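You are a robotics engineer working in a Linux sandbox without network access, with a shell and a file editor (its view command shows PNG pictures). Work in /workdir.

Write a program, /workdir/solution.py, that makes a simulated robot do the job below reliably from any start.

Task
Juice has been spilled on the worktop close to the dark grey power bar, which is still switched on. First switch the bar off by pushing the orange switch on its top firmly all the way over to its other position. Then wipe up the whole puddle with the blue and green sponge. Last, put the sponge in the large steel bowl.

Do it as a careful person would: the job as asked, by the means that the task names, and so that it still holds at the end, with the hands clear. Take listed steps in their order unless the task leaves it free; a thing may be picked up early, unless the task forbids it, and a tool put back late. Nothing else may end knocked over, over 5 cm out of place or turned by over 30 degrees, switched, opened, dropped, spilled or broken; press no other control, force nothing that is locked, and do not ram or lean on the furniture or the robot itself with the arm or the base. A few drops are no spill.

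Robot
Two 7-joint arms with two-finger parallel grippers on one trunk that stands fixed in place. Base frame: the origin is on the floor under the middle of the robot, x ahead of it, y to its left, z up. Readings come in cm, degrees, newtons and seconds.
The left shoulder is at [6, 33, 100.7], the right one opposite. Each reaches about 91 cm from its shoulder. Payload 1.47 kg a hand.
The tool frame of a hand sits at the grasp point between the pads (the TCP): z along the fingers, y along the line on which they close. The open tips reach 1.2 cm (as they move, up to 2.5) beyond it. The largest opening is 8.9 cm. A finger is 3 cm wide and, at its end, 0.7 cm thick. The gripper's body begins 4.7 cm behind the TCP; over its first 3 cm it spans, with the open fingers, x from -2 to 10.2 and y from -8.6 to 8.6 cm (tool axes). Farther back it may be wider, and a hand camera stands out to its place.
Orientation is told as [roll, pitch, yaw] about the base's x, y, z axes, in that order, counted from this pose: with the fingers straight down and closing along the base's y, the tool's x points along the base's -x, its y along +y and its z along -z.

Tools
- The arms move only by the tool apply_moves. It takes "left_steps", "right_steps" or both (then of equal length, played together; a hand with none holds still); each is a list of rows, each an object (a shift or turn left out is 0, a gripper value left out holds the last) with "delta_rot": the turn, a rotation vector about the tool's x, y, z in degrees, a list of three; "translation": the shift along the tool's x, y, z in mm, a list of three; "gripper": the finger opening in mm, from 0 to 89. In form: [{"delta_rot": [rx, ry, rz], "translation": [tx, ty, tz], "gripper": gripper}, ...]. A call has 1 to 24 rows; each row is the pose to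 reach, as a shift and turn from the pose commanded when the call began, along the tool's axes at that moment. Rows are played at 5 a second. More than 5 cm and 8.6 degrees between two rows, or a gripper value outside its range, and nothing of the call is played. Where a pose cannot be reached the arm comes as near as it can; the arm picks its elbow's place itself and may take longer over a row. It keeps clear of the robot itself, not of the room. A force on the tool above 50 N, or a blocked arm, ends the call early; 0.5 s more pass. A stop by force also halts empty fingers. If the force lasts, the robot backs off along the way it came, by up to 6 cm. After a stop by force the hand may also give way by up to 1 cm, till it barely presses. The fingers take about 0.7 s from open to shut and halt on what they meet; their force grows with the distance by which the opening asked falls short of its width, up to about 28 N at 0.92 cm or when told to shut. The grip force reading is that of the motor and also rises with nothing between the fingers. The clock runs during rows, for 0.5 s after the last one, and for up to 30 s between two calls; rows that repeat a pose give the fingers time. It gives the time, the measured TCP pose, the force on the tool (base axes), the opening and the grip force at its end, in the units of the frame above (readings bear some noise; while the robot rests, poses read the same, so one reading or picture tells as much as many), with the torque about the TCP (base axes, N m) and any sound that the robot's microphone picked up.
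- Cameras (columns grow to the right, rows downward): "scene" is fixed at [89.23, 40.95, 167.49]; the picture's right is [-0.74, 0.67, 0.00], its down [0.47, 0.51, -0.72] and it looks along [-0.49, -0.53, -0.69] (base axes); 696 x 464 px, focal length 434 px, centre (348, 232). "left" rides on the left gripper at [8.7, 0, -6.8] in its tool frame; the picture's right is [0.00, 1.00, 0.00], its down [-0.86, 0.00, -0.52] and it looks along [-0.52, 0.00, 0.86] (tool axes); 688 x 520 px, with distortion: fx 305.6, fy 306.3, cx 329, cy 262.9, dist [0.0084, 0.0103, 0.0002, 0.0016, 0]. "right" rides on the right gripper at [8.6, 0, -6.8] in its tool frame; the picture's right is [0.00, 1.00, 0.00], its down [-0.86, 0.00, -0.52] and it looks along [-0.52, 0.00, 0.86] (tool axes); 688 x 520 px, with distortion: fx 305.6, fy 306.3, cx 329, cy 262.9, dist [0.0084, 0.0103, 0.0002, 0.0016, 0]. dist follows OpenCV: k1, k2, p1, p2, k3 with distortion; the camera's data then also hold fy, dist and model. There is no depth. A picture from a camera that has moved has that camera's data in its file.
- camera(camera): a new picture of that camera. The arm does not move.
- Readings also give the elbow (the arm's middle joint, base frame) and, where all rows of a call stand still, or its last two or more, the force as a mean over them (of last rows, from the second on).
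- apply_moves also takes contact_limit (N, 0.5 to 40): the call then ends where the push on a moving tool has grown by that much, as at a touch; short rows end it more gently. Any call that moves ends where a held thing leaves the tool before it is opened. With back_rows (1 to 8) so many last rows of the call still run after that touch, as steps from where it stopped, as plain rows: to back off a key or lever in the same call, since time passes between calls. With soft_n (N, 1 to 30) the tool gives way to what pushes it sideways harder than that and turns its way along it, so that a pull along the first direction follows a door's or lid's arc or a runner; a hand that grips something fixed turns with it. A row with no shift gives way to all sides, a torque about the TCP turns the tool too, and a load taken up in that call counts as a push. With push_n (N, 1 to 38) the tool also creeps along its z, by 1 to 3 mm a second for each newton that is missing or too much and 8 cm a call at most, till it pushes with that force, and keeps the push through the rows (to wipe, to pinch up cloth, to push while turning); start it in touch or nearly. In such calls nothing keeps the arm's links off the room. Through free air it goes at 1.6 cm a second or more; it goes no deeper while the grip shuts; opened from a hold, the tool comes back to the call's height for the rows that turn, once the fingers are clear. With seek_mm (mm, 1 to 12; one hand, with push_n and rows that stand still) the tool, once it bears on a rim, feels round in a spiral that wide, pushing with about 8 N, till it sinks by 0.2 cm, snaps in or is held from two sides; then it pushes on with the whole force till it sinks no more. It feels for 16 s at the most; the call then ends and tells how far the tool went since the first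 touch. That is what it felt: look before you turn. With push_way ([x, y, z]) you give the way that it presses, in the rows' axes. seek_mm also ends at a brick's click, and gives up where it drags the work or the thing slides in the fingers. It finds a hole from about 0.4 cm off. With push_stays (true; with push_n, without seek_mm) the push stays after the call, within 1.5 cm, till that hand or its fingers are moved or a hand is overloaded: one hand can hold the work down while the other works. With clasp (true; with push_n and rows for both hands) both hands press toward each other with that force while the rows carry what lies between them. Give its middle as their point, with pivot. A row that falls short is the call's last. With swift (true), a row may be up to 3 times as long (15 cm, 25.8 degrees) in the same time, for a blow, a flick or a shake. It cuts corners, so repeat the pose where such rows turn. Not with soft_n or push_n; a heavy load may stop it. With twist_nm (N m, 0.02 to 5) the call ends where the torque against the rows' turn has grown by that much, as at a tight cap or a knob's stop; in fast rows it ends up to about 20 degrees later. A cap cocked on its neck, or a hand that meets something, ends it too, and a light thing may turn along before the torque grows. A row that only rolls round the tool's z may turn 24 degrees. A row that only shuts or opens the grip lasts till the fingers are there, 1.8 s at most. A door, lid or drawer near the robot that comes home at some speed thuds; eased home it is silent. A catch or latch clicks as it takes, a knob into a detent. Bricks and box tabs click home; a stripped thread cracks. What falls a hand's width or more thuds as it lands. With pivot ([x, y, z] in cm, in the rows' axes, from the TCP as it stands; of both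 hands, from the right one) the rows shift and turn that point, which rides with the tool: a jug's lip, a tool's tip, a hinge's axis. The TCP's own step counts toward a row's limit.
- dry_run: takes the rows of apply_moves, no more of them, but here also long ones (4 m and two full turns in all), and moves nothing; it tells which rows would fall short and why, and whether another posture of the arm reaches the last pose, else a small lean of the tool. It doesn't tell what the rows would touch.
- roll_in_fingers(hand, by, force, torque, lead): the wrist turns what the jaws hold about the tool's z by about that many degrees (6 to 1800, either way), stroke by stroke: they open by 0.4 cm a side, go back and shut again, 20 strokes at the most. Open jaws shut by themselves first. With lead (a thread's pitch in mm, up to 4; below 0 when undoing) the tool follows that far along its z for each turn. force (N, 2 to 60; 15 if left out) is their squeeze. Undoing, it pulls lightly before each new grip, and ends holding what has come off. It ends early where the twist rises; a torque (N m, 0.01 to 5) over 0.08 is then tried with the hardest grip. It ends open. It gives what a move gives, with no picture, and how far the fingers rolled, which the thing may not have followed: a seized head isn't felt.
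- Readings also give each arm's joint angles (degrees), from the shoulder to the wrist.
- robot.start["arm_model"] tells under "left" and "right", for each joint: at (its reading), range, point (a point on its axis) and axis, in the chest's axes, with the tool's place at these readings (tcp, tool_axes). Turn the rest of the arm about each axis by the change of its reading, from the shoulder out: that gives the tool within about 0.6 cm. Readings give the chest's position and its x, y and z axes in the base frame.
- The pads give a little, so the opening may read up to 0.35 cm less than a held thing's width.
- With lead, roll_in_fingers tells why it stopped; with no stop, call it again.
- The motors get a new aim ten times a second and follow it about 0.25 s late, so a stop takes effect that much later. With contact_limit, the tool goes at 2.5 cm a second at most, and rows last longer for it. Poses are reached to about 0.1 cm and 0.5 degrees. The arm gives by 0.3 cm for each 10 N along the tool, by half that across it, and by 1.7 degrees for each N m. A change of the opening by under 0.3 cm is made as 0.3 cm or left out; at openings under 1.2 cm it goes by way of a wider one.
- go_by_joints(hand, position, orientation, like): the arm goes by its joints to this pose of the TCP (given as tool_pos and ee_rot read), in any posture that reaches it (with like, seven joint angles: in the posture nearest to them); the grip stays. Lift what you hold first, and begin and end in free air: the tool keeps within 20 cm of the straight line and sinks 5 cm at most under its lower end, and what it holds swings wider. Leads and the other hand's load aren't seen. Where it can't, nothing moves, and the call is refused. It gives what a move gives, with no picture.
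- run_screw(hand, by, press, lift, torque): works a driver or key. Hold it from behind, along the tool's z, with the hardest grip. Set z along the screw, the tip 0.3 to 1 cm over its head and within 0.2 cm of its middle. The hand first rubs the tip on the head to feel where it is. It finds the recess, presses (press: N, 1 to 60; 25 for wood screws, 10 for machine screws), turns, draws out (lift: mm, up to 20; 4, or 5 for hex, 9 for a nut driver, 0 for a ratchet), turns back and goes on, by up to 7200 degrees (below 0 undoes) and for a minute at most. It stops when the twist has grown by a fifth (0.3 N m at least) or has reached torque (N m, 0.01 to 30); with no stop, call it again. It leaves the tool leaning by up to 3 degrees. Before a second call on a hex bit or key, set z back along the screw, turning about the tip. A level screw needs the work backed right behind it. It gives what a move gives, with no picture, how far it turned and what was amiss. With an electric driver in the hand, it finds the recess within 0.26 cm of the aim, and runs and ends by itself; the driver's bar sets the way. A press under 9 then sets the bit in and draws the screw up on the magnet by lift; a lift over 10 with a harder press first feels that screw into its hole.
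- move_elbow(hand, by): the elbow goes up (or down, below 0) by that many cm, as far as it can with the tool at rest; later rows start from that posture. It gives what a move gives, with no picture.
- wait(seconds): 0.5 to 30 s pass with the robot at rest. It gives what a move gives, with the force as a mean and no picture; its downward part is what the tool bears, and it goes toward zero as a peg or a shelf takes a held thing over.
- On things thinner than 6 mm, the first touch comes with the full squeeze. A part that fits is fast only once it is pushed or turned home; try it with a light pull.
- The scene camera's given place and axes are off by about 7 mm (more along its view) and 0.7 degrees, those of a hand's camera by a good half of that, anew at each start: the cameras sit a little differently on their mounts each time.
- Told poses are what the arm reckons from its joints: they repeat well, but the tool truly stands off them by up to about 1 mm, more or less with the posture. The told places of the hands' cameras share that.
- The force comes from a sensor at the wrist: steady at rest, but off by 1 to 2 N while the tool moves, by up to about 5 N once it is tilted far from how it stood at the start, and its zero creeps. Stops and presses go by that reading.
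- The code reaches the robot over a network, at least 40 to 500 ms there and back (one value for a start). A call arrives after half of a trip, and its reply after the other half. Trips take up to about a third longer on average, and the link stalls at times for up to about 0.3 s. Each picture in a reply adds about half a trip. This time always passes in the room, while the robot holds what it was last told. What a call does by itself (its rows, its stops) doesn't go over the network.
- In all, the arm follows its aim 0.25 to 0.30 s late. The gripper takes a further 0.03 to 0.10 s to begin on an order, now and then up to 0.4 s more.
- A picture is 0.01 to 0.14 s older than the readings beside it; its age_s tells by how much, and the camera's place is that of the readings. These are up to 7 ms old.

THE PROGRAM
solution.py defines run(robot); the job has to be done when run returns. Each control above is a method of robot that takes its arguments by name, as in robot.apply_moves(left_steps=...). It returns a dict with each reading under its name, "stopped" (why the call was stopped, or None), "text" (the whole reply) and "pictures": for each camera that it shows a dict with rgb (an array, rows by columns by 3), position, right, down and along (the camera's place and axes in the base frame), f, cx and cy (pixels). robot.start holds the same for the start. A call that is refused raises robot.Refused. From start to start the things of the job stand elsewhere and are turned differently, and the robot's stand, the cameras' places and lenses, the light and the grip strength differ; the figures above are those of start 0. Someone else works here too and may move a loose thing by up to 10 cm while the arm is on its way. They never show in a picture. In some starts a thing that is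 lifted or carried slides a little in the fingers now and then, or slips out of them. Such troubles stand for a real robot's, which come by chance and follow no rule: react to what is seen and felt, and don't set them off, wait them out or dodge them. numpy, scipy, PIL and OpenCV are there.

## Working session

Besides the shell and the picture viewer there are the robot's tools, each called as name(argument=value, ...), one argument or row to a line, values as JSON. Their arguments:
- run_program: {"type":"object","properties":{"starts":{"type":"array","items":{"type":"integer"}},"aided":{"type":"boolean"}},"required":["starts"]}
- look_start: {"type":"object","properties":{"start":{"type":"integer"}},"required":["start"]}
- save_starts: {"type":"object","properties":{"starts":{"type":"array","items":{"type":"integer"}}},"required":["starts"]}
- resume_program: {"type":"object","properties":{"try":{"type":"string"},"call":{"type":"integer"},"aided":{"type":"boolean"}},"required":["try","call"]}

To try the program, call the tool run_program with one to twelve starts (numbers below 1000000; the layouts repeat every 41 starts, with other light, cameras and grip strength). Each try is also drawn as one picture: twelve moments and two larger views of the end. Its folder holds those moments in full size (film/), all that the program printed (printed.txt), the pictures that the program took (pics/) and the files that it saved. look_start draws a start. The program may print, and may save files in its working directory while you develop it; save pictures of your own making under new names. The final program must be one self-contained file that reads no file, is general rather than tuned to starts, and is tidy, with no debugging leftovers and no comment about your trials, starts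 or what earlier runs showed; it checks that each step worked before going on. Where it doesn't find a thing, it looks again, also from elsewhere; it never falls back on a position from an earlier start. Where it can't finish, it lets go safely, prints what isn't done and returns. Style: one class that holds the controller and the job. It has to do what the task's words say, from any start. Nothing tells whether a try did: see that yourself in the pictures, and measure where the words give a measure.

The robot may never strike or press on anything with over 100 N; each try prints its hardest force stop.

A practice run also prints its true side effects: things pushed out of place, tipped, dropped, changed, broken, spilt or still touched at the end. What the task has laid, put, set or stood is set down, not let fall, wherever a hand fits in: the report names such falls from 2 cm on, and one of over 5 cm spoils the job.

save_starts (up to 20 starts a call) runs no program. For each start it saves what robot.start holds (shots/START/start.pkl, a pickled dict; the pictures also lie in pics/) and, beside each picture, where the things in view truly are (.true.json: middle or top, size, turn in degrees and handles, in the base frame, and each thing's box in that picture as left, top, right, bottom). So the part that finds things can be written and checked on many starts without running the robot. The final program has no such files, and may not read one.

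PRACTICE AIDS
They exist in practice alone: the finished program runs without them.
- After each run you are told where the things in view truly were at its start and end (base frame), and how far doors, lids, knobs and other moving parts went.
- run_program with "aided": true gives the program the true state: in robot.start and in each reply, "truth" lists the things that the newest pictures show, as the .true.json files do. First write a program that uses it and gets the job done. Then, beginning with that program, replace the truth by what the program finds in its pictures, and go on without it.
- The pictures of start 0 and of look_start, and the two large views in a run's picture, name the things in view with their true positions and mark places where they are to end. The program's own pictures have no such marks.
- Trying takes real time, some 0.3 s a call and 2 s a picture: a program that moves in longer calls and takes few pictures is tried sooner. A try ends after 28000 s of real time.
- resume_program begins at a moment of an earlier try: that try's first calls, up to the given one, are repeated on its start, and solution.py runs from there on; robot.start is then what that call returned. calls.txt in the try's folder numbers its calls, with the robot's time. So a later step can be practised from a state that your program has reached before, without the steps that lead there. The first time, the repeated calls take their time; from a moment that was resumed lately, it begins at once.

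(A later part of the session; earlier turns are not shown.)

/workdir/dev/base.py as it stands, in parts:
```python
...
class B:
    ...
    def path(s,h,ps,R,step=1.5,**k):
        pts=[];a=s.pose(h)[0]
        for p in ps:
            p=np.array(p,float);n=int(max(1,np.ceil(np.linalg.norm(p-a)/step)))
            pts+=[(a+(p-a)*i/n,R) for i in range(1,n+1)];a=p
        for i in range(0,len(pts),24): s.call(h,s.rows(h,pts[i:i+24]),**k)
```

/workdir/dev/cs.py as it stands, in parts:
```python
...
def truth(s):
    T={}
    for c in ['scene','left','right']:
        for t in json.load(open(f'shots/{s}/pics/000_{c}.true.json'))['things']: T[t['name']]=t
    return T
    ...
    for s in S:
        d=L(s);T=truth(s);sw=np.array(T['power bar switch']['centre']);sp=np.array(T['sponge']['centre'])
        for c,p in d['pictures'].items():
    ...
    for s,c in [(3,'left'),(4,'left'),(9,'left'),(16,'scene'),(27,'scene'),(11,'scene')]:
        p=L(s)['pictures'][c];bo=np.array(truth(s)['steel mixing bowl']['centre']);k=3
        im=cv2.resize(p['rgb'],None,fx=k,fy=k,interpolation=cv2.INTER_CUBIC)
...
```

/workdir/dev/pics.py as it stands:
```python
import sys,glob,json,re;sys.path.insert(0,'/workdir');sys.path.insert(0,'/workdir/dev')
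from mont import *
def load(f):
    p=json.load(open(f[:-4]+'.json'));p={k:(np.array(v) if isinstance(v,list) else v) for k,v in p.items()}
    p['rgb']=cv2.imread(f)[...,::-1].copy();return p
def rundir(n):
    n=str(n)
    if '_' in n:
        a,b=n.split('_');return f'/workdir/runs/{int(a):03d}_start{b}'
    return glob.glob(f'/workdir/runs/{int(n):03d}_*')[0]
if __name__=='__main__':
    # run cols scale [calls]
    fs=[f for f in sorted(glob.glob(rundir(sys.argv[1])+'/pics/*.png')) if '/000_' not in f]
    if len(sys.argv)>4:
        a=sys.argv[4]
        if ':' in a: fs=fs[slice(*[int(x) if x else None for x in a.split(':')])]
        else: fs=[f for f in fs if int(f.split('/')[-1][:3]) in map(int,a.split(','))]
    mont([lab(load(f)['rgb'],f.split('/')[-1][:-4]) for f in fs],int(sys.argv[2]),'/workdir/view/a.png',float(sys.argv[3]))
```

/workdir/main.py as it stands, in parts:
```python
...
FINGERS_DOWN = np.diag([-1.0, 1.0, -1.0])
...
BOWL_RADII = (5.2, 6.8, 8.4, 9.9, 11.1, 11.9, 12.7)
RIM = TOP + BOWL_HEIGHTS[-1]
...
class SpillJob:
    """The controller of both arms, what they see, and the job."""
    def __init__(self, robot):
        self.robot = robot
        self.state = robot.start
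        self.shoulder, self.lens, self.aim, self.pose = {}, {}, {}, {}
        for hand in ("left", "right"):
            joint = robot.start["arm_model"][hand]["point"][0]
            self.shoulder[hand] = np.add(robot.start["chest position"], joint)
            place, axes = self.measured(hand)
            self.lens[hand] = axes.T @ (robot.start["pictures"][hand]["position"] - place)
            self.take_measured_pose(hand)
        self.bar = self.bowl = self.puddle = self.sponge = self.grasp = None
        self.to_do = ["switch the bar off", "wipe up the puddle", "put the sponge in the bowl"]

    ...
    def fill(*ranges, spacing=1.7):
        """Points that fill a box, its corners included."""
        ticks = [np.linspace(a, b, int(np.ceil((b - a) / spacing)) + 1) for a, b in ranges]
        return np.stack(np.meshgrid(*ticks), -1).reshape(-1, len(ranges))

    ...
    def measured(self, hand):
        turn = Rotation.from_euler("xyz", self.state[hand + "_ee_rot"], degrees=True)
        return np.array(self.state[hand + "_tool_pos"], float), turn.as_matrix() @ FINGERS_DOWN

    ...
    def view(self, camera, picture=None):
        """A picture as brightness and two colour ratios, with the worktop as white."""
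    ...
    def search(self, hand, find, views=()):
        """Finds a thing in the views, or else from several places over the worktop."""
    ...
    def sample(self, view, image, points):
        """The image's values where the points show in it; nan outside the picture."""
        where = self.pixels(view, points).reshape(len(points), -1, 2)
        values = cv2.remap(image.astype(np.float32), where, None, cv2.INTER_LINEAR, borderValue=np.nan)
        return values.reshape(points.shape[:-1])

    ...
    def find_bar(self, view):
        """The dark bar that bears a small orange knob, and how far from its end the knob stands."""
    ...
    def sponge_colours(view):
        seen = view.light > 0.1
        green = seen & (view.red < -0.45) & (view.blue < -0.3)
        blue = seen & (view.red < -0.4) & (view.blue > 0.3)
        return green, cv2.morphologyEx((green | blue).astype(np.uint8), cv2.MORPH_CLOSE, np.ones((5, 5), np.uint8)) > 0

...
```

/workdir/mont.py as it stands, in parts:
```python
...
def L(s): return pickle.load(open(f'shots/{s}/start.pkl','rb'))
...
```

View /workdir/view/a.png

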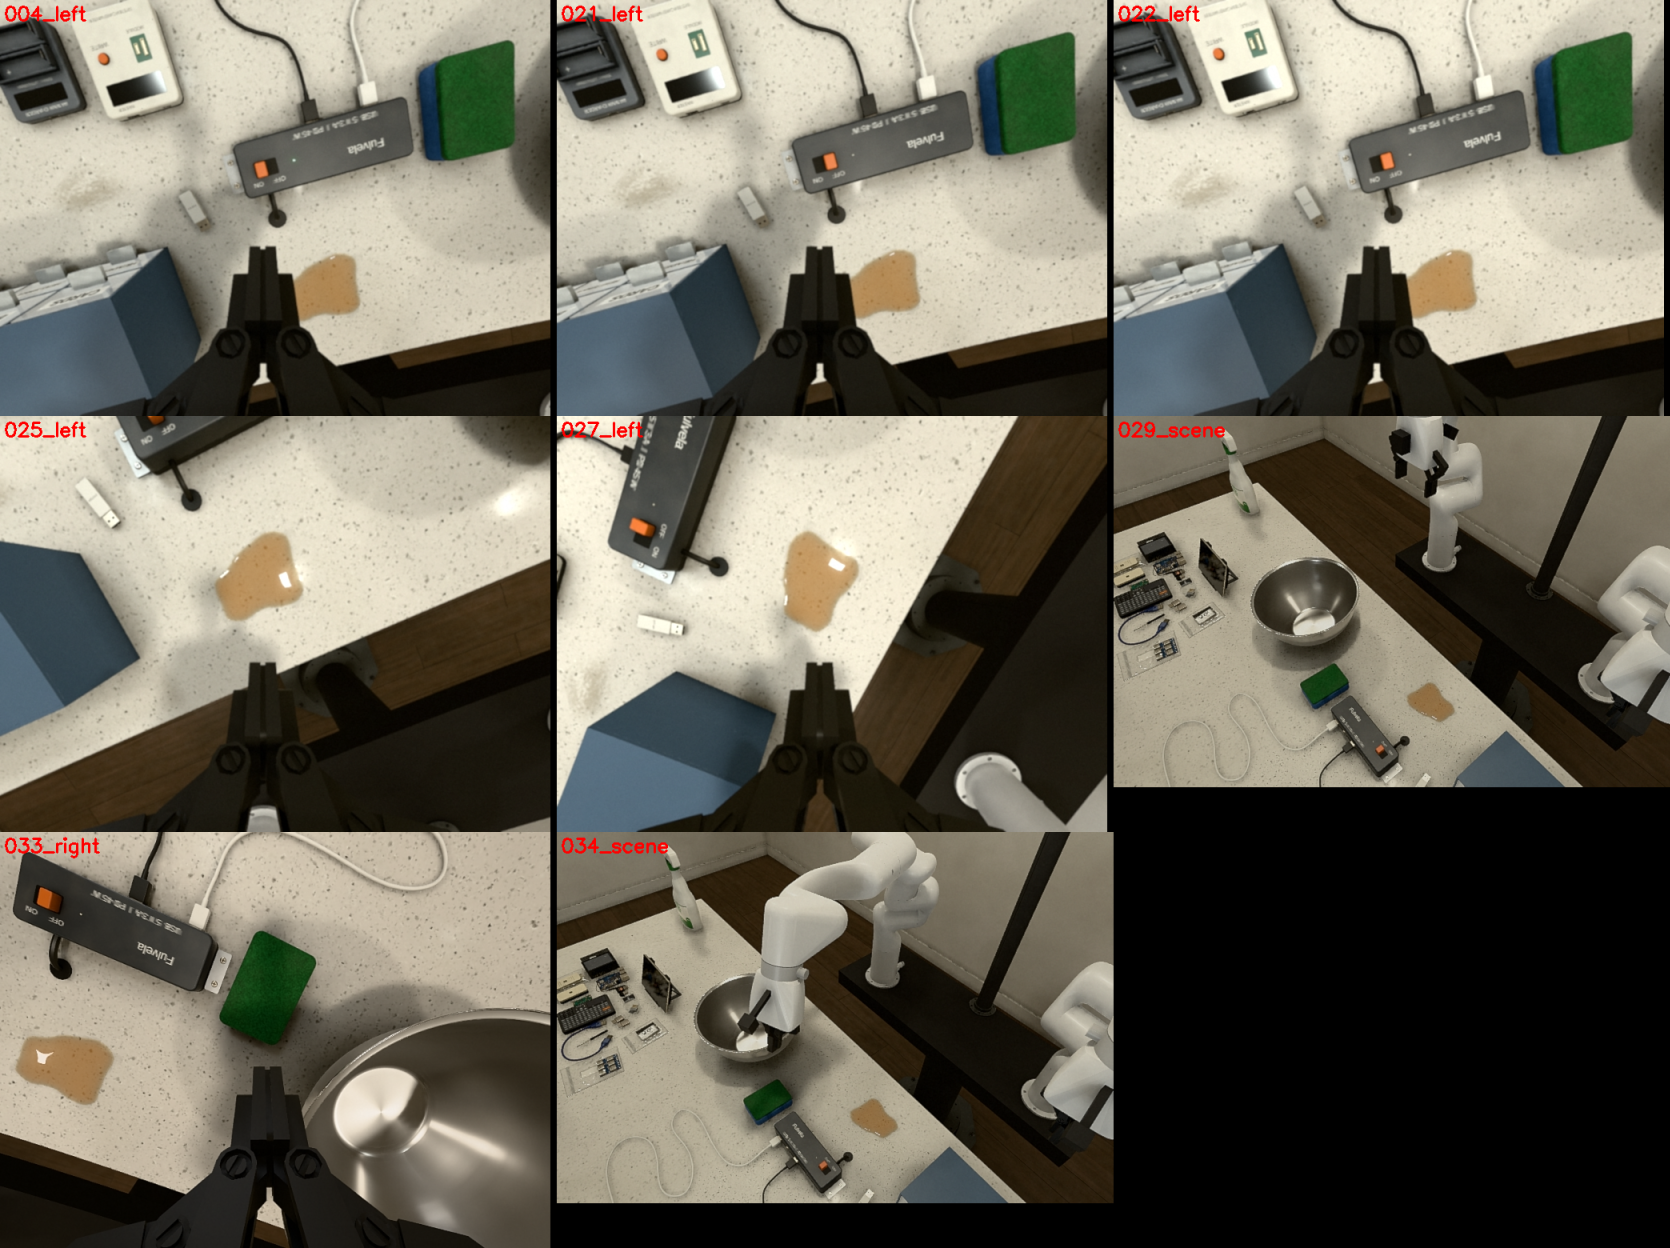

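```bash
cd /workdir; cat > dev/replay.py <<'E'
import sys,glob,json,re,os,pickle;sys.path.insert(0,'/workdir');sys.path.insert(0,'/workdir/dev')
from pics import *
from cs import truth,S
import main
from main import *
class R: pass
def job(s=0):
    r=R();r.start=L(s);return SpillJob(r)
_J=job();_rel={}
for h in ('left','right'):
    p=_J.robot.start['pictures'][h];pl,ax=_J.measured(h)
    _rel[h]=np.array([p['right'],p['down'],p['along']])@ax
def getview(j,f,width=0.0):
    p=load(f);cam=f[:-4].split('_')[-1];j.state=dict(j.state)
    if cam!='scene':
        ax=np.array([p['right'],p['down'],p['along']]).T@_rel[cam]
        j.state[cam+'_tool_pos']=p['position']-ax@j.lens[cam]
        j.state[cam+'_ee_rot']=Rotation.from_matrix(ax@FINGERS_DOWN).as_euler('xyz',degrees=True)
        j.state[cam+'_width']=8.88 if '/000_' in f else width
    v=j.view(cam,p);v.rgb=p['rgb'];return v
def layout(f): return int(re.search(r'start(\d+)',f).group(1))%41
def runpics(cam,first=7): return [f for f in sorted(glob.glob(f'/workdir/runs/*/pics/*_{cam}.png')) if int(f.split('/runs/')[1][:3])>=first and '/000_' not in f]
def short(f): return f.split('/runs/')[1].replace('_start','_').replace('/pics','')[:-4]
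E
cat > dev/t2.py <<'E'
from replay import *
import os;os.chdir('/workdir')
for s in S:
    T=truth(s);sw=np.array(T['power bar switch']['centre'][:2]);c=np.array(T['sponge']['corners']);d=c[1]-c[0] if np.linalg.norm(c[1]-c[0])>7.5 else c[2]-c[1]
    print(s,sw,'sponge',T['sponge']['centre'][:2],round(np.degrees(np.arctan2(d[1],d[0]))%180),'rel',np.round(T['sponge']['centre'][:2]-sw,1),'bowl',T['steel mixing bowl']['centre'][:2],'d %.1f'%np.linalg.norm(np.subtract(T['sponge']['centre'][:2],T['steel mixing bowl']['centre'][:2])))
j=job()
for f in runpics('left'):
    v=getview(j,f);sw=np.array(truth(layout(f))['power bar switch']['centre'][:2])
    if np.linalg.norm(v.place[:2]-sw)>6: continue
    P=np.c_[j.fill((sw[0]-2.3,sw[0]+2.3),(sw[1]-14,sw[1]-2),spacing=.3)];P=np.c_[P,np.full(len(P),93.4)]
    b=j.find_bar(v)
    Q=j.fill((sw[0]-.7,sw[0]+.7),(sw[1]-4.3,sw[1]-2.7),(93.4,93.4),spacing=.05)
    g=j.sample(v,-np.maximum(v.red,v.blue),Q);l=j.sample(v,v.light,Q);k=np.nanargmax(l);
    print(short(f),'bar light',np.round(np.nanpercentile(j.sample(v,v.light,P),[10,50,90]),2),'score %.2f off %.2f ang %.1f'%(b.score,b.offset,b.angle),'lamp light %.2f green %.2f maxgreen %.2f medgreen %.2f'%(l[k],g[k],np.nanmax(g),np.median(g)),np.round(Q[k,:2]-b.end,1))
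E
python dev/t2.py
```

```text
0 [65.3 20.3] sponge [61.2, -11.0] 94 rel [ -4.1 -31.3] bowl [49.1, -35.7] d 27.5
1 [65.3 15.3] sponge [64.2, -7.8] 119 rel [ -1.1 -23.1] bowl [51.0, -30.2] d 26.0
2 [60.3 10.3] sponge [48.4, -21.5] 53 rel [-11.9 -31.8] bowl [43.5, -51.3] d 30.2
3 [60.3 10.3] sponge [53.7, 0.1] 94 rel [ -6.6 -10.2] bowl [47.6, -30.4] d 31.1
4 [60.3 15.3] sponge [49.3, 0.5] 102 rel [-11.  -14.8] bowl [48.6, -27.7] d 28.2
5 [60.3 15.3] sponge [51.9, -3.2] 23 rel [ -8.4 -18.5] bowl [47.1, -30.4] d 27.6
6 [70.3 15.3] sponge [52.6, -4.3] 87 rel [-17.7 -19.6] bowl [53.7, -36.0] d 31.7
7 [65.3 15.3] sponge [43.7, -4.6] 94 rel [-21.6 -19.9] bowl [58.0, -24.0] d 24.1
8 [65.3 15.3] sponge [50.5, -2.2] 122 rel [-14.8 -17.5] bowl [58.0, -24.0] d 23.1
9 [70.3 15.3] sponge [70.7, -5.8] 178 rel [  0.4 -21.1] bowl [63.0, -24.0] d 19.8
10 [65.3 15.3] sponge [48.9, -7.9] 7 rel [-16.4 -23.2] bowl [54.7, -30.6] d 23.4
11 [65.3 15.3] sponge [54.7, 2.1] 6 rel [-10.6 -13.2] bowl [50.5, -28.3] d 30.7
12 [65.3 20.3] sponge [47.0, 4.9] 149 rel [-18.3 -15.4] bowl [54.1, -26.5] d 32.2
13 [60.3 15.3] sponge [53.4, 0.6] 109 rel [ -6.9 -14.7] bowl [49.5, -26.5] d 27.4
14 [60.3 15.3] sponge [50.3, -1.9] 49 rel [-10.  -17.2] bowl [51.1, -25.0] d 23.1
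15 [70.3 15.3] sponge [47.0, -8.4] 161 rel [-23.3 -23.7] bowl [54.8, -41.2] d 33.7
16 [60.3 15.3] sponge [57.2, -5.1] 99 rel [ -3.1 -20.4] bowl [54.5, -28.6] d 23.7
17 [65.3 15.3] sponge [46.5, -0.4] 145 rel [-18.8 -15.7] bowl [58.0, -26.0] d 28.1
18 [65.3 10.3] sponge [43.1, -6.6] 13 rel [-22.2 -16.9] bowl [52.6, -34.3] d 29.3
19 [65.3 15.3] sponge [42.2, -1.7] 72 rel [-23.1 -17. ] bowl [52.2, -29.6] d 29.6
21 [70.3 10.3] sponge [69.4, -13.7] 177 rel [ -0.9 -24. ] bowl [54.4, -45.8] d 35.4
22 [70.3 15.3] sponge [60.8, -0.6] 107 rel [ -9.5 -15.9] bowl [59.9, -24.9] d 24.3
23 [65.3 15.3] sponge [50.6, -3.3] 57 rel [-14.7 -18.6] bowl [51.7, -29.3] d 26.0
24 [70.3 15.3] sponge [63.4, 2.5] 8 rel [ -6.9 -12.8] bowl [59.6, -31.2] d 33.9
25 [60.3 15.3] sponge [52.1, -2.1] 114 rel [ -8.2 -17.4] bowl [48.9, -22.7] d 20.8
26 [70.3 15.3] sponge [55.9, -1.8] 106 rel [-14.4 -17.1] bowl [57.9, -25.4] d 23.7
27 [70.3 10.3] sponge [64.1, -5.0] 102 rel [ -6.2 -15.3] bowl [58.9, -29.5] d 25.0
28 [65.3 15.3] sponge [45.2, 0.4] 95 rel [-20.1 -14.9] bowl [51.3, -33.8] d 34.7
29 [70.3 10.3] sponge [49.0, -13.1] 96 rel [-21.3 -23.4] bowl [53.9, -34.8] d 22.2
30 [70.3 20.3] sponge [55.9, 4.8] 19 rel [-14.4 -15.5] bowl [57.8, -22.1] d 27.0
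007_0/004_left bar light [0.39 0.46 0.56] score 0.79 off 2.15 ang 271.5 lamp light 1.01 green -0.02 maxgreen 0.05 medgreen -0.04 [ 0.  -5.4]
007_0/011_left bar light [0.39 0.45 0.55] score 0.81 off 2.30 ang 271.5 lamp light 0.99 green -0.00 maxgreen 0.02 medgreen -0.04 [ 0.1 -5.6]
007_0/018_left bar light [0.39 0.46 0.54] score 0.81 off 2.30 ang 271.5 lamp light 1.03 green -0.00 maxgreen 0.04 medgreen -0.05 [ 0.  -5.6]
007_0/025_left bar light [0.39 0.46 0.54] score 0.81 off 2.25 ang 271.5 lamp light 1.06 green 0.00 maxgreen 0.05 medgreen -0.04 [ 0.  -5.6]
008_0/004_left bar light [0.39 0.46 0.55] score 0.79 off 2.15 ang 271.5 lamp light 0.98 green -0.01 maxgreen 0.05 medgreen -0.04 [ 0.1 -5.5]
008_0/021_left bar light [0.39 0.45 0.56] score 0.85 off 3.35 ang 271.5 lamp light 0.80 green -0.04 maxgreen -0.03 medgreen -0.06 [ 0.1 -5.7]
008_0/022_left bar light [0.39 0.45 0.56] score 0.85 off 3.35 ang 271.5 lamp light 0.79 green -0.04 maxgreen -0.03 medgreen -0.06 [ 0.1 -5.7]
009_16/004_left bar light [0.44 0.51 0.57] score 0.70 off 2.15 ang 271.0 lamp light 0.90 green -0.01 maxgreen -0.00 medgreen -0.07 [ 0.1 -5.5]
009_16/021_left bar light [0.43 0.5  0.57] score 0.74 off 3.20 ang 271.5 lamp light 0.81 green -0.04 maxgreen -0.04 medgreen -0.08 [ 0.1 -5.6]
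009_16/022_left bar light [0.44 0.5  0.57] score 0.75 off 3.20 ang 271.5 lamp light 0.81 green -0.05 maxgreen -0.05 medgreen -0.08 [ 0.1 -5.6]
009_17/004_left bar light [0.37 0.44 0.56] score 0.83 off 2.10 ang 270.5 lamp light 1.05 green 0.01 maxgreen 0.07 medgreen -0.03 [ 0.1 -5.4]
009_17/022_left bar light [0.39 0.46 0.59] score 0.85 off 3.20 ang 271.5 lamp light 0.75 green -0.03 maxgreen -0.03 medgreen -0.05 [ 0.1 -5.5]
009_17/023_left bar light [0.39 0.46 0.58] score 0.84 off 3.25 ang 271.5 lamp light 0.79 green -0.02 maxgreen -0.02 medgreen -0.05 [ 0.1 -5.5]
009_21/004_left bar light [0.4  0.47 0.54] score 0.80 off 2.15 ang 271.0 lamp light 1.03 green 0.00 maxgreen 0.03 medgreen -0.04 [-0.  -5.5]
009_21/021_left bar light [0.39 0.47 0.54] score 0.83 off 3.20 ang 271.0 lamp light 0.79 green -0.03 maxgreen -0.03 medgreen -0.06 [ 0.1 -5.5]
009_21/022_left bar light [0.39 0.47 0.55] score 0.83 off 3.15 ang 271.0 lamp light 0.77 green -0.04 maxgreen -0.04 medgreen -0.06 [ 0.  -5.4]
009_24/004_left bar light [0.34 0.42 0.54] score 0.65 off 2.30 ang 271.0 lamp light 1.02 green -0.03 maxgreen 0.06 medgreen -0.01 [ 0.  -5.6]
009_24/021_left bar light [0.36 0.44 0.59] score 0.65 off 3.25 ang 271.0 lamp light 0.76 green -0.03 maxgreen -0.00 medgreen -0.03 [ 0.  -5.6]
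009_24/022_left bar light [0.36 0.44 0.58] score 0.65 off 3.25 ang 271.5 lamp light 0.81 green -0.02 maxgreen -0.00 medgreen -0.03 [ 0.1 -5.5]
009_3/004_left bar light [0.41 0.47 0.59] score 0.47 off 2.50 ang 271.5 lamp light 0.95 green 0.02 maxgreen 0.03 medgreen -0.05 [ 0.  -5.9]
009_3/006_left bar light [0.41 0.48 0.58] score 0.48 off 2.55 ang 283.0 lamp light 0.89 green -0.01 maxgreen 0.01 medgreen -0.05 [ 0.6 -5.9]
009_3/009_left bar light [0.4  0.46 0.61] score 0.44 off 2.35 ang 271.5 lamp light 0.88 green 0.02 maxgreen 0.03 medgreen -0.05 [ 0.1 -5.7]
009_3/013_left bar light [0.41 0.49 0.61] score 0.47 off 2.45 ang 283.0 lamp light 0.92 green -0.00 maxgreen 0.02 medgreen -0.05 [ 0.5 -5.8]
009_3/016_left bar light [0.41 0.48 0.59] score 0.48 off 2.45 ang 283.0 lamp light 0.97 green 0.02 maxgreen 0.04 medgreen -0.05 [ 0.5 -5.8]
009_3/018_left bar light [0.4  0.46 0.6 ] score 0.44 off 2.35 ang 271.5 lamp light 0.87 green 0.01 maxgreen 0.02 medgreen -0.05 [ 0.1 -5.8]
009_9/004_left bar light [0.39 0.47 0.57] score 0.79 off 2.30 ang 271.5 lamp light 0.98 green -0.03 maxgreen 0.05 medgreen -0.01 [ 0.1 -5.6]
009_9/021_left bar light [0.38 0.46 0.57] score 0.86 off 3.35 ang 271.5 lamp light 0.71 green -0.02 maxgreen -0.01 medgreen -0.03 [ 0.1 -5.7]
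009_9/022_left bar light [0.39 0.46 0.57] score 0.85 off 3.35 ang 271.5 lamp light 0.72 green -0.02 maxgreen -0.01 medgreen -0.03 [ 0.1 -5.7]
```

```bash
cd /workdir; cat > dev/t3.py <<'E'
from replay import *
import os;os.chdir('/workdir')
j=job()
def cand(self,view,n=4):
    cell = 0.25
    x, y = np.meshgrid(np.arange(15, 100, cell), np.arange(-85, 35, cell), indexing="ij")
    img=np.minimum(view.light,1.2).copy()
    blind=cv2.dilate((view.hidden|self.sponge_colours(view)[1]).astype(np.uint8),np.ones((7,7),np.uint8))>0
    img[blind]=np.nan
    level = self.sample(view, img, np.stack([x, y, np.full_like(x, RIM)], -1))
    sx,sy=np.gradient(cv2.GaussianBlur(level, (0, 0), 0.8))
    vis=np.isfinite(sx+sy).astype(np.float32)
    slope=np.nan_to_num(sx+1j*sy)
    edges = slope ** 2 / (np.abs(slope)** 2 + 0.04 ** 2)
    ticks = cell * np.arange(-56, 57)
    offsets = ticks[:, None] + 1j * ticks
    ring0 = np.exp(-0.5 * ((np.abs(offsets) - BOWL_RADII[-1]) / 0.3) ** 2);ring0/=ring0.sum()
    ring = ring0 * np.exp(2j * np.angle(offsets))
    score = sum(cv2.filter2D(part(edges).astype(np.float32), -1, part(ring), borderType=cv2.BORDER_CONSTANT) for part in (np.real, np.imag))
    seen=cv2.filter2D(vis,-1,ring0,borderType=cv2.BORDER_CONSTANT)
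    return x,y,score,seen
fs=runpics('right')+runpics('scene')
rows=[]
for f in fs:
    if '009_start24' in f and int(f.split('/')[-1][:3])>50: continue
    v=getview(j,f,4.4);bo=np.array(truth(layout(f))['steel mixing bowl']['centre'][:2])
    x,y,sc,seen=cand(j,v);d=np.hypot(x-bo[0],y-bo[1])
    out=short(f)
    for s in (sc,sc/np.maximum(seen,0.4)):
        a=np.where(d<3.5,s,-1);b=np.where(d>=3.5,s,-1);p=np.unravel_index(a.argmax(),a.shape);q=np.unravel_index(b.argmax(),a.shape)
        out+=' | true %.2f seen %.2f err %.1f false %.2f d%.0f'%(a.max(),seen[p],d[p],b.max(),d[q])
    print(out)
E
python dev/t3.py
```

```text
008_0/033_right | true 0.12 seen 0.18 err 0.4 false 0.09 d5 | true 0.29 seen 0.18 err 0.4 false 0.21 d5
008_0/036_right | true 0.01 seen 0.01 err 1.6 false 0.11 d26 | true 0.02 seen 0.01 err 1.6 false 0.27 d28
008_0/039_right | true 0.00 seen -0.00 err 2.4 false 0.01 d43 | true 0.00 seen -0.00 err 2.4 false 0.01 d43
008_0/041_right | true 0.00 seen 0.00 err 3.4 false 0.00 d60 | true 0.00 seen 0.00 err 3.4 false 0.00 d60
008_0/044_right | true 0.00 seen 0.00 err 3.4 false 0.00 d60 | true 0.00 seen 0.00 err 3.4 false 0.00 d60
008_0/074_right | true 0.00 seen 0.00 err 2.0 false 0.04 d54 | true 0.00 seen 0.00 err 2.0 false 0.11 d54
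008_0/076_right | true 0.00 seen 0.00 err 3.5 false 0.04 d54 | true 0.00 seen 0.00 err 3.5 false 0.11 d54
008_0/081_right | true 0.36 seen 0.47 err 0.6 false 0.10 d4 | true 0.76 seen 0.47 err 0.6 false 0.25 d4
008_0/083_right | true 0.39 seen 0.62 err 0.5 false 0.13 d4 | true 0.63 seen 0.62 err 0.5 false 0.28 d4
008_0/095_right | true 0.38 seen 0.47 err 0.6 false 0.12 d4 | true 0.83 seen 0.46 err 0.5 false 0.25 d4
009_16/034_right | true 0.11 seen 0.18 err 0.1 false 0.10 d5 | true 0.27 seen 0.18 err 0.1 false 0.24 d5
009_16/037_right | true 0.02 seen 0.04 err 0.4 false 0.09 d24 | true 0.06 seen 0.04 err 0.4 false 0.21 d29
009_16/040_right | true 0.00 seen 0.00 err 0.9 false 0.00 d14 | true 0.00 seen 0.00 err 0.9 false 0.01 d14
009_16/042_right | true 0.00 seen 0.00 err 3.4 false 0.00 d69 | true 0.00 seen 0.00 err 3.4 false 0.00 d69
009_16/045_right | true 0.00 seen 0.00 err 3.4 false 0.00 d69 | true 0.00 seen 0.00 err 3.4 false 0.00 d69
009_16/074_right | true 0.00 seen 0.00 err 2.3 false 0.06 d21 | true 0.00 seen 0.00 err 2.3 false 0.14 d21
009_16/076_right | true 0.00 seen 0.00 err 2.3 false 0.06 d21 | true 0.00 seen 0.00 err 2.3 false 0.14 d21
009_16/079_right | true 0.31 seen 0.49 err 0.8 false 0.15 d4 | true 0.62 seen 0.49 err 0.8 false 0.37 d4
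009_16/092_right | true 0.31 seen 0.50 err 0.8 false 0.13 d4 | true 0.65 seen 0.46 err 1.3 false 0.31 d4
009_17/032_right | true 0.11 seen 0.24 err 3.3 false 0.12 d31 | true 0.26 seen 0.24 err 3.3 false 0.31 d31
009_17/035_right | true 0.03 seen 0.09 err 3.3 false 0.08 d49 | true 0.07 seen 0.09 err 3.3 false 0.20 d49
009_17/038_right | true 0.00 seen -0.00 err 2.5 false 0.00 d32 | true 0.00 seen -0.00 err 2.5 false 0.01 d32
009_17/040_right | true 0.00 seen 0.00 err 3.5 false 0.00 d73 | true 0.00 seen 0.00 err 3.5 false 0.00 d73
009_17/043_right | true 0.00 seen 0.00 err 3.5 false 0.00 d73 | true 0.00 seen 0.00 err 3.5 false 0.00 d73
009_17/074_right | true 0.00 seen -0.00 err 2.3 false 0.05 d19 | true 0.00 seen -0.00 err 2.3 false 0.14 d19
009_17/076_right | true 0.00 seen -0.00 err 0.7 false 0.06 d19 | true 0.00 seen -0.00 err 0.7 false 0.14 d19
009_17/079_right | true 0.31 seen 0.44 err 0.4 false 0.12 d4 | true 0.70 seen 0.44 err 0.4 false 0.29 d4
009_17/082_right | true 0.33 seen 0.54 err 1.0 false 0.13 d4 | true 0.62 seen 0.53 err 1.0 false 0.30 d4
009_17/094_right | true 0.34 seen 0.47 err 0.9 false 0.13 d4 | true 0.75 seen 0.42 err 0.0 false 0.29 d4
009_21/034_right | true 0.01 seen 0.05 err 3.0 false 0.08 d10 | true 0.04 seen 0.05 err 3.0 false 0.19 d10
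009_21/037_right | true 0.01 seen 0.03 err 1.1 false 0.09 d50 | true 0.02 seen 0.03 err 1.1 false 0.22 d50
009_21/040_right | true 0.00 seen 0.00 err 2.8 false 0.01 d33 | true 0.00 seen 0.00 err 2.8 false 0.01 d33
009_21/042_right | true 0.00 seen 0.00 err 3.5 false 0.00 d56 | true 0.00 seen 0.00 err 3.5 false 0.00 d56
009_21/045_right | true 0.00 seen 0.00 err 3.5 false 0.00 d56 | true 0.00 seen 0.00 err 3.5 false 0.00 d56
009_21/074_right | true 0.00 seen 0.00 err 2.1 false 0.03 d57 | true 0.00 seen 0.00 err 2.1 false 0.08 d57
009_21/076_right | true 0.00 seen -0.00 err 2.1 false 0.03 d57 | true 0.00 seen -0.00 err 2.1 false 0.08 d57
009_21/081_right | true 0.32 seen 0.48 err 0.5 false 0.11 d4 | true 0.66 seen 0.48 err 0.5 false 0.27 d4
009_21/093_right | true 0.22 seen 0.42 err 1.3 false 0.12 d4 | true 0.52 seen 0.42 err 1.1 false 0.24 d4
009_24/032_right | true 0.03 seen 0.10 err 3.5 false 0.10 d9 | true 0.08 seen 0.10 err 3.5 false 0.26 d9
009_24/036_right | true 0.00 seen 0.07 err 3.5 false 0.11 d13 | true 0.01 seen 0.07 err 3.5 false 0.26 d13
009_24/039_right | true 0.00 seen -0.00 err 2.2 false 0.01 d47 | true 0.00 seen -0.00 err 2.2 false 0.01 d47
009_24/041_right | true 0.00 seen 0.00 err 3.4 false 0.00 d70 | true 0.00 seen 0.00 err 3.4 false 0.00 d70
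009_24/044_right | true 0.00 seen 0.00 err 3.4 false 0.00 d70 | true 0.00 seen 0.00 err 3.4 false 0.00 d70
009_24/049_right | true 0.03 seen 0.10 err 3.5 false 0.10 d9 | true 0.07 seen 0.10 err 3.5 false 0.26 d9
009_9/033_right | true 0.12 seen 0.17 err 1.4 false 0.11 d7 | true 0.30 seen 0.17 err 1.4 false 0.28 d7
008_0/029_scene | true 0.62 seen 1.00 err 2.1 false 0.50 d4 | true 0.62 seen 1.00 err 2.1 false 0.50 d4
008_0/034_scene | true 0.37 seen 1.00 err 2.1 false 0.28 d4 | true 0.37 seen 1.00 err 2.1 false 0.39 d49
008_0/037_scene | true 0.37 seen 1.00 err 2.1 false 0.31 d4 | true 0.37 seen 1.00 err 2.1 false 0.36 d49
008_0/077_scene | true 0.62 seen 1.00 err 2.1 false 0.49 d4 | true 0.62 seen 1.00 err 2.1 false 0.49 d4
009_16/030_scene | true 0.61 seen 1.00 err 0.4 false 0.22 d11 | true 0.61 seen 1.00 err 0.4 false 0.23 d25
009_16/035_scene | true 0.44 seen 1.00 err 0.5 false 0.23 d4 | true 0.44 seen 1.00 err 0.5 false 0.24 d33
009_16/038_scene | true 0.37 seen 1.00 err 1.7 false 0.20 d5 | true 0.37 seen 1.00 err 1.7 false 0.23 d56
009_16/077_scene | true 0.62 seen 1.00 err 0.4 false 0.24 d11 | true 0.62 seen 1.00 err 0.4 false 0.24 d11
009_17/030_scene | true 0.61 seen 1.00 err 2.8 false 0.56 d4 | true 0.61 seen 1.00 err 2.8 false 0.56 d4
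009_17/033_scene | true 0.61 seen 1.00 err 2.8 false 0.56 d4 | true 0.61 seen 1.00 err 2.8 false 0.56 d4
009_17/036_scene | true 0.61 seen 1.00 err 2.8 false 0.56 d4 | true 0.61 seen 1.00 err 2.8 false 0.56 d4
009_17/077_scene | true 0.61 seen 1.00 err 2.8 false 0.56 d4 | true 0.61 seen 1.00 err 2.8 false 0.56 d4
009_21/030_scene | true 0.67 seen 1.00 err 0.2 false 0.25 d4 | true 0.67 seen 1.00 err 0.2 false 0.30 d42
009_21/035_scene | true 0.48 seen 1.00 err 0.5 false 0.23 d27 | true 0.48 seen 1.00 err 0.5 false 0.30 d42
009_21/038_scene | true 0.35 seen 1.00 err 0.2 false 0.31 d18 | true 0.35 seen 1.00 err 0.2 false 0.31 d18
009_21/077_scene | true 0.67 seen 1.00 err 0.2 false 0.25 d4 | true 0.67 seen 1.00 err 0.2 false 0.30 d42
009_21/094_scene | true 0.54 seen 0.83 err 0.5 false 0.24 d4 | true 0.65 seen 0.83 err 0.5 false 0.30 d42
009_24/030_scene | true 0.55 seen 1.00 err 1.5 false 0.20 d39 | true 0.55 seen 1.00 err 1.5 false 0.32 d44
009_24/034_scene | true 0.43 seen 1.00 err 1.4 false 0.27 d14 | true 0.43 seen 1.00 err 1.4 false 0.30 d44
009_24/037_scene | true 0.47 seen 1.00 err 1.4 false 0.22 d8 | true 0.47 seen 1.00 err 1.4 false 0.31 d44
009_24/047_scene | true 0.55 seen 1.00 err 1.5 false 0.23 d14 | true 0.55 seen 1.00 err 1.5 false 0.31 d44
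009_24/050_scene | true 0.44 seen 1.00 err 1.4 false 0.27 d14 | true 0.44 seen 1.00 err 1.4 false 0.31 d44
009_9/029_scene | true 0.63 seen 1.00 err 0.4 false 0.24 d9 | true 0.63 seen 1.00 err 0.4 false 0.33 d40
009_9/034_scene | true 0.45 seen 1.00 err 0.5 false 0.24 d42 | true 0.45 seen 1.00 err 0.5 false 0.33 d40
```

```bash
cd /workdir; cp main.py dev/main_v1.py; cat > main.py <<'E'
"""Switch the power bar off, wipe up the juice, and lay the sponge in the steel bowl.

The left hand works the switch and the right hand the sponge. Units are cm, degrees and newtons,
in the base frame. A hand's pose is [x, y, z, heading, lean]: heading is the direction in which
the hand's camera stands out, and lean tips the fingers from straight down toward that side.
"""
import heapq
import itertools
from types import SimpleNamespace

import cv2
import numpy as np
from scipy.spatial.transform import Rotation

# The robot
FINGERS_DOWN = np.diag([-1.0, 1.0, -1.0])
WRIST_BEHIND, WRIST_ASIDE = 24.7, 7.6       # the wrist joint, from the TCP
MAX_STRETCH = 62.5                          # shoulder to wrist, with the elbow still bent
MAX_TWIST = 150.0                           # heading, from the line out of the shoulder

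# The things
TOP = 90.0                                  # height of the worktop
BAR_LENGTH, BAR_WIDTH, BAR_HEIGHT = 17.3, 5.6, 3.4
SWITCH_TOP, SWITCH_THROW = TOP + 4.4, 1.0
BAR_PARTS = (((0.0, 17.3), (-2.8, 2.8), 3.4),       # along, across, height: housing,
             ((-1.8, 19.1), (-2.1, 2.1), 0.3),      # mounting tabs,
             ((1.6, 4.0), (-0.9, 0.9), 4.4),        # switch,
             ((2.0, 4.0), (-7.3, -2.8), 2.5),       # mains cord,
             ((7.4, 15.8), (2.8, 6.0), 1.7))        # plugs
SPONGE_RESTS = ((9.5, 6.5, 3.2), (9.5, 3.2, 6.5), (6.5, 3.2, 9.5))      # length, width, height
BOWL_HEIGHTS = (0.5, 1.5, 3.0, 5.0, 7.5, 10.0, 12.5)
BOWL_RADII = (5.2, 6.8, 8.4, 9.9, 11.1, 11.9, 12.7)
RIM = TOP + BOWL_HEIGHTS[-1]

# The work
SWITCH_OFF, WIPE_UP, PUT_AWAY = "switch the bar off", "wipe up the puddle", "put the sponge in the bowl"
TRAVEL = RIM + 6.0                          # an empty hand's TCP passes over everything here
LOOK_HEIGHT, LOOK_LEAN = 28.0, 20.0
LEANS = (8.0, 12.0, 16.0, 20.0, 24.0)
SLIDE_OPENING = 2.0
SWITCH_FORCE = 10.0
WIPE_FORCE = 5.0


class SpillJob:
    """The controller of both arms, what they see, and the job."""

    def __init__(self, robot):
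        self.robot = robot
        self.state = robot.start
        self.shoulder, self.lens, self.aim, self.pose = {}, {}, {}, {}
        for hand in ("left", "right"):
            joint = robot.start["arm_model"][hand]["point"][0]
            self.shoulder[hand] = np.add(robot.start["chest position"], joint)
            place, axes = self.measured(hand)
            self.lens[hand] = axes.T @ (robot.start["pictures"][hand]["position"] - place)
            self.take_measured_pose(hand)
        self.bar = self.bowl = self.puddle = self.sponge = self.grasp = None
        self.scene_error = np.zeros(2)
        self.to_do = [SWITCH_OFF, WIPE_UP, PUT_AWAY]

    # ------------------------------------------------------------------ geometry

    @staticmethod
    def unit(angle):
        return np.array([np.cos(np.radians(angle)), np.sin(np.radians(angle))])

    @staticmethod
    def wrap(angle, period=360.0):
        return (angle + period / 2) % period - period / 2

    @staticmethod
    def apart(one, other):
        """The level distance between two places or poses."""
        return np.linalg.norm(one[:2] - other[:2])

    @staticmethod
    def axes_of(pose):
        turn = Rotation.from_euler("yz", [-pose[4], pose[3]], degrees=True).as_matrix()
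        return turn @ np.diag([1.0, -1.0, -1.0])

    @staticmethod
    def raised(pose, by):
        return pose + np.array([0, 0, by, 0, 0])

    @staticmethod
    def shifted(pose, by):
        return pose + np.r_[by, 0, 0, 0]

    @staticmethod
    def at_height(pose, z):
        return np.r_[pose[:2], z, pose[3:]]

    @staticmethod
    def fill(*ranges, spacing=1.7):
        """Points that fill a box, its corners included."""
        ticks = [np.linspace(a, b, int(np.ceil((b - a) / spacing)) + 1) for a, b in ranges]
        return np.stack(np.meshgrid(*ticks), -1).reshape(-1, len(ranges))

    def lay(self, points, origin, angle):
        """Points given along and across a thing, in the base frame."""
        out = np.array(points, float)
        out[..., :2] = origin + out[..., :1] * self.unit(angle) + out[..., 1:2] * self.unit(angle + 90)
        return out

    @staticmethod
    def between(start, end, step, turn):
        """Evenly spaced poses after start, up to end."""
        change = end - start
        count = max(1, np.linalg.norm(change[:3]) / step, np.linalg.norm(change[3:]) / turn)
        return list(np.linspace(start, end, int(np.ceil(count)) + 1)[1:])

    def bearing(self, hand, place):
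        dx, dy = place[:2] - self.shoulder[hand][:2]
        return np.degrees(np.arctan2(dy, dx))

    def facing(self, hand, place, heading):
        """The same heading, counted so that the wrist turns to it within its range."""
        bearing = self.bearing(hand, place)
        return bearing + self.wrap(heading - bearing)

    def reaches(self, hand, pose):
        fingers = self.axes_of(pose)[:, 2]
        arm = pose[:3] - WRIST_BEHIND * fingers - self.shoulder[hand]
        stretch = np.hypot(arm @ fingers, np.linalg.norm(np.cross(arm, fingers)) - WRIST_ASIDE)
        return stretch < MAX_STRETCH and abs(pose[3] - self.bearing(hand, pose)) < MAX_TWIST

    def pulled_in(self, hand, pose):
        """The pose, drawn toward the shoulder until the arm reaches it."""
        for _ in range(40):
            if self.reaches(hand, pose):
                break
            pose = self.shifted(pose, -self.unit(self.bearing(hand, pose)))
        return pose

    @staticmethod
    def tip_reach(opening):
        """How far the fingertips stand beyond the TCP."""
        return np.sqrt(5.5 ** 2 - (opening / 2 - 0.9) ** 2) - 3.02

    def tip_drop(self, opening, lean):
        """How far the fingertips' lowest corner lies below the TCP."""
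        return self.unit(abs(lean)) @ (self.tip_reach(opening), 1.5)

    def hand_shape(self, opening):
        """Points of a hand, in its tool frame."""
        pad, tip = opening / 2, self.tip_reach(opening)
        knuckle = np.interp(opening, (0, 4.5, 8.9), (5.4, 7.5, 8.7))
        back = np.interp(opening, (0, 4.5, 8.9), (-4.4, -5.0, -6.6))
        lens_x, _, lens_z = self.lens["right"]
        boxes = (((-1.5, 1.5), (pad, pad + 0.7), (tip - 2, tip)),
                 ((-1.6, 1.6), (pad, pad + 1.4), (tip - 5.5, tip - 2)),
                 ((-1.8, 1.8), (pad, (pad + 2 + knuckle) / 2), (back, (tip - 4.6 + back) / 2)),
                 ((-1.8, 1.8), (pad, knuckle), (back - 1.5, back)),
                 ((-3.9, 3.9), (0, 5.7), (-16, -4.7)),
                 ((-6.4, -3.9), (0, 2.3), (-12.2, -8.4)),
                 ((lens_x - 1.7, lens_x + 2), (0, 2.2), (lens_z - 3.2, lens_z + 0.2)),
                 ((-4.5, 4.5), (0, 4.5), (-22, -16)))
        half = np.vstack([self.fill(*box) for box in boxes])
        return np.vstack([half, half * (1, -1, 1)])

    def clearance(self, points):
        """The least distance of the points from the bar and from the bowl's wall."""
        least = 5.0
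        low = points[points[:, 2] < SWITCH_TOP + least]
        if len(low):
            local = np.c_[self.lay(low[:, :2] - self.bar.end, 0, -self.bar.angle), low[:, 2] - TOP]
            for along, across, height in BAR_PARTS:
                outside = np.maximum((along[0], across[0], -9) - local, local - (along[1], across[1], height))
                least = min(least, np.linalg.norm(np.maximum(outside, 0), axis=1).min())
        radius = np.linalg.norm(points[:, :2] - self.bowl, axis=1)
        near = (radius < BOWL_RADII[-1] + least) & (points[:, 2] < RIM + least)
        if near.any():
            heights = np.linspace(BOWL_HEIGHTS[0], BOWL_HEIGHTS[-1], 20)
            wall = np.interp(heights, BOWL_HEIGHTS, BOWL_RADII)
            gaps = np.hypot(radius[near, None] - wall, points[near, 2:] - TOP - heights)
            least = min(least, gaps.min() - 0.3)
        return least

    def room(self, shape, *poses):
        """The least clearance of a shape that rides with the tool along straight legs."""
        steps = [poses[0]]
        for pose in poses[1:]:
            steps += self.between(steps[-1], pose, 2.0, 10.0)
        return min(self.clearance(pose[:3] + shape @ self.axes_of(pose).T) for pose in steps)

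    # ------------------------------------------------------------------ controller

    def measured(self, hand):
        turn = Rotation.from_euler("xyz", self.state[hand + "_ee_rot"], degrees=True)
        return np.array(self.state[hand + "_tool_pos"], float), turn.as_matrix() @ FINGERS_DOWN

    def take_measured_pose(self, hand):
        place, axes = self.aim[hand] = self.measured(hand)
        heading = self.facing(hand, place, np.degrees(np.arctan2(axes[1, 0], axes[0, 0])))
        self.pose[hand] = np.r_[place, heading, np.degrees(np.arcsin(axes[2, 0]))]

    def play(self, hand, poses, opening=None, **options):
        """Runs one call's rows; True if the hand went through all of them."""
        place, axes = self.aim[hand]
        rows = []
        for pose in poses:
            turn = Rotation.from_matrix(axes.T @ self.axes_of(pose)).as_rotvec(degrees=True)
            rows.append({"translation": (10 * axes.T @ (pose[:3] - place)).tolist(), "delta_rot": turn.tolist()})
            if opening is not None:
                rows[-1]["gripper"] = 10 * opening
        self.state = self.robot.apply_moves(**{hand + "_steps": rows}, **options)
        if self.state["stopped"] or "out of reach" in self.state["text"]:
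            self.take_measured_pose(hand)
            return False
        self.pose[hand] = poses[-1].copy()
        self.aim[hand] = poses[-1][:3].copy(), self.axes_of(poses[-1])
        return True

    def go(self, hand, *targets, step=3.5, turn=7.5, **options):
        """Moves through the targets along straight legs; True if the hand got there."""
        poses = [self.pose[hand]]
        for target in targets:
            poses += self.between(poses[-1], target, step, turn)
        return all(self.play(hand, poses[i:i + 20], **options) for i in range(1, len(poses), 20))

    def set_opening(self, hand, opening):
        self.play(hand, [self.pose[hand]] * 4, opening=opening)

    def force(self, hand):
        self.state = self.robot.wait(seconds=0.5)
        return np.array(self.state[hand + "_ft_force"])

    def lower_to_touch(self, hand, lowest, limit):
        """Goes down until something bears the hand; True at a touch above the lowest height."""
        free = self.force(hand)[2]
        for _ in range(4):
            start = self.pose[hand]
            if self.go(hand, self.at_height(start, lowest), step=0.3, contact_limit=limit):
                return False
            if start[2] - self.pose[hand][2] < 0.2 or self.force(hand)[2] - free > 0.15 * limit:
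                break
        return True

    def travel(self, hand, target, opening=None):
        """Takes an empty hand to a pose, over everything on the worktop."""
        here = self.pose[hand]
        if here[2] < TRAVEL - 0.5:
            self.go(hand, self.raised(here, min(3.5, TRAVEL - here[2])), step=1.2)
            self.go(hand, self.pulled_in(hand, self.at_height(here, TRAVEL)), step=2.5)
        above = [self.pulled_in(hand, self.at_height(target, TRAVEL))] if target[2] < TRAVEL - 0.5 else []
        return self.go(hand, *above, target, opening=opening)

    def park(self, hand):
        side = 1 if hand == "left" else -1
        place = self.shoulder[hand] + (38, 6 * side, 16)
        self.travel(hand, np.r_[place, self.bearing(hand, place), 10.0])

    # ------------------------------------------------------------------ cameras

    def view(self, camera):
        """A new picture as brightness and two colour ratios, with the worktop as white."""
        picture = self.robot.camera(camera=camera)["pictures"][camera]
        rgb = cv2.GaussianBlur(picture["rgb"].astype(np.float32), (0, 0), 0.7) + 4
        total = rgb.sum(-1)
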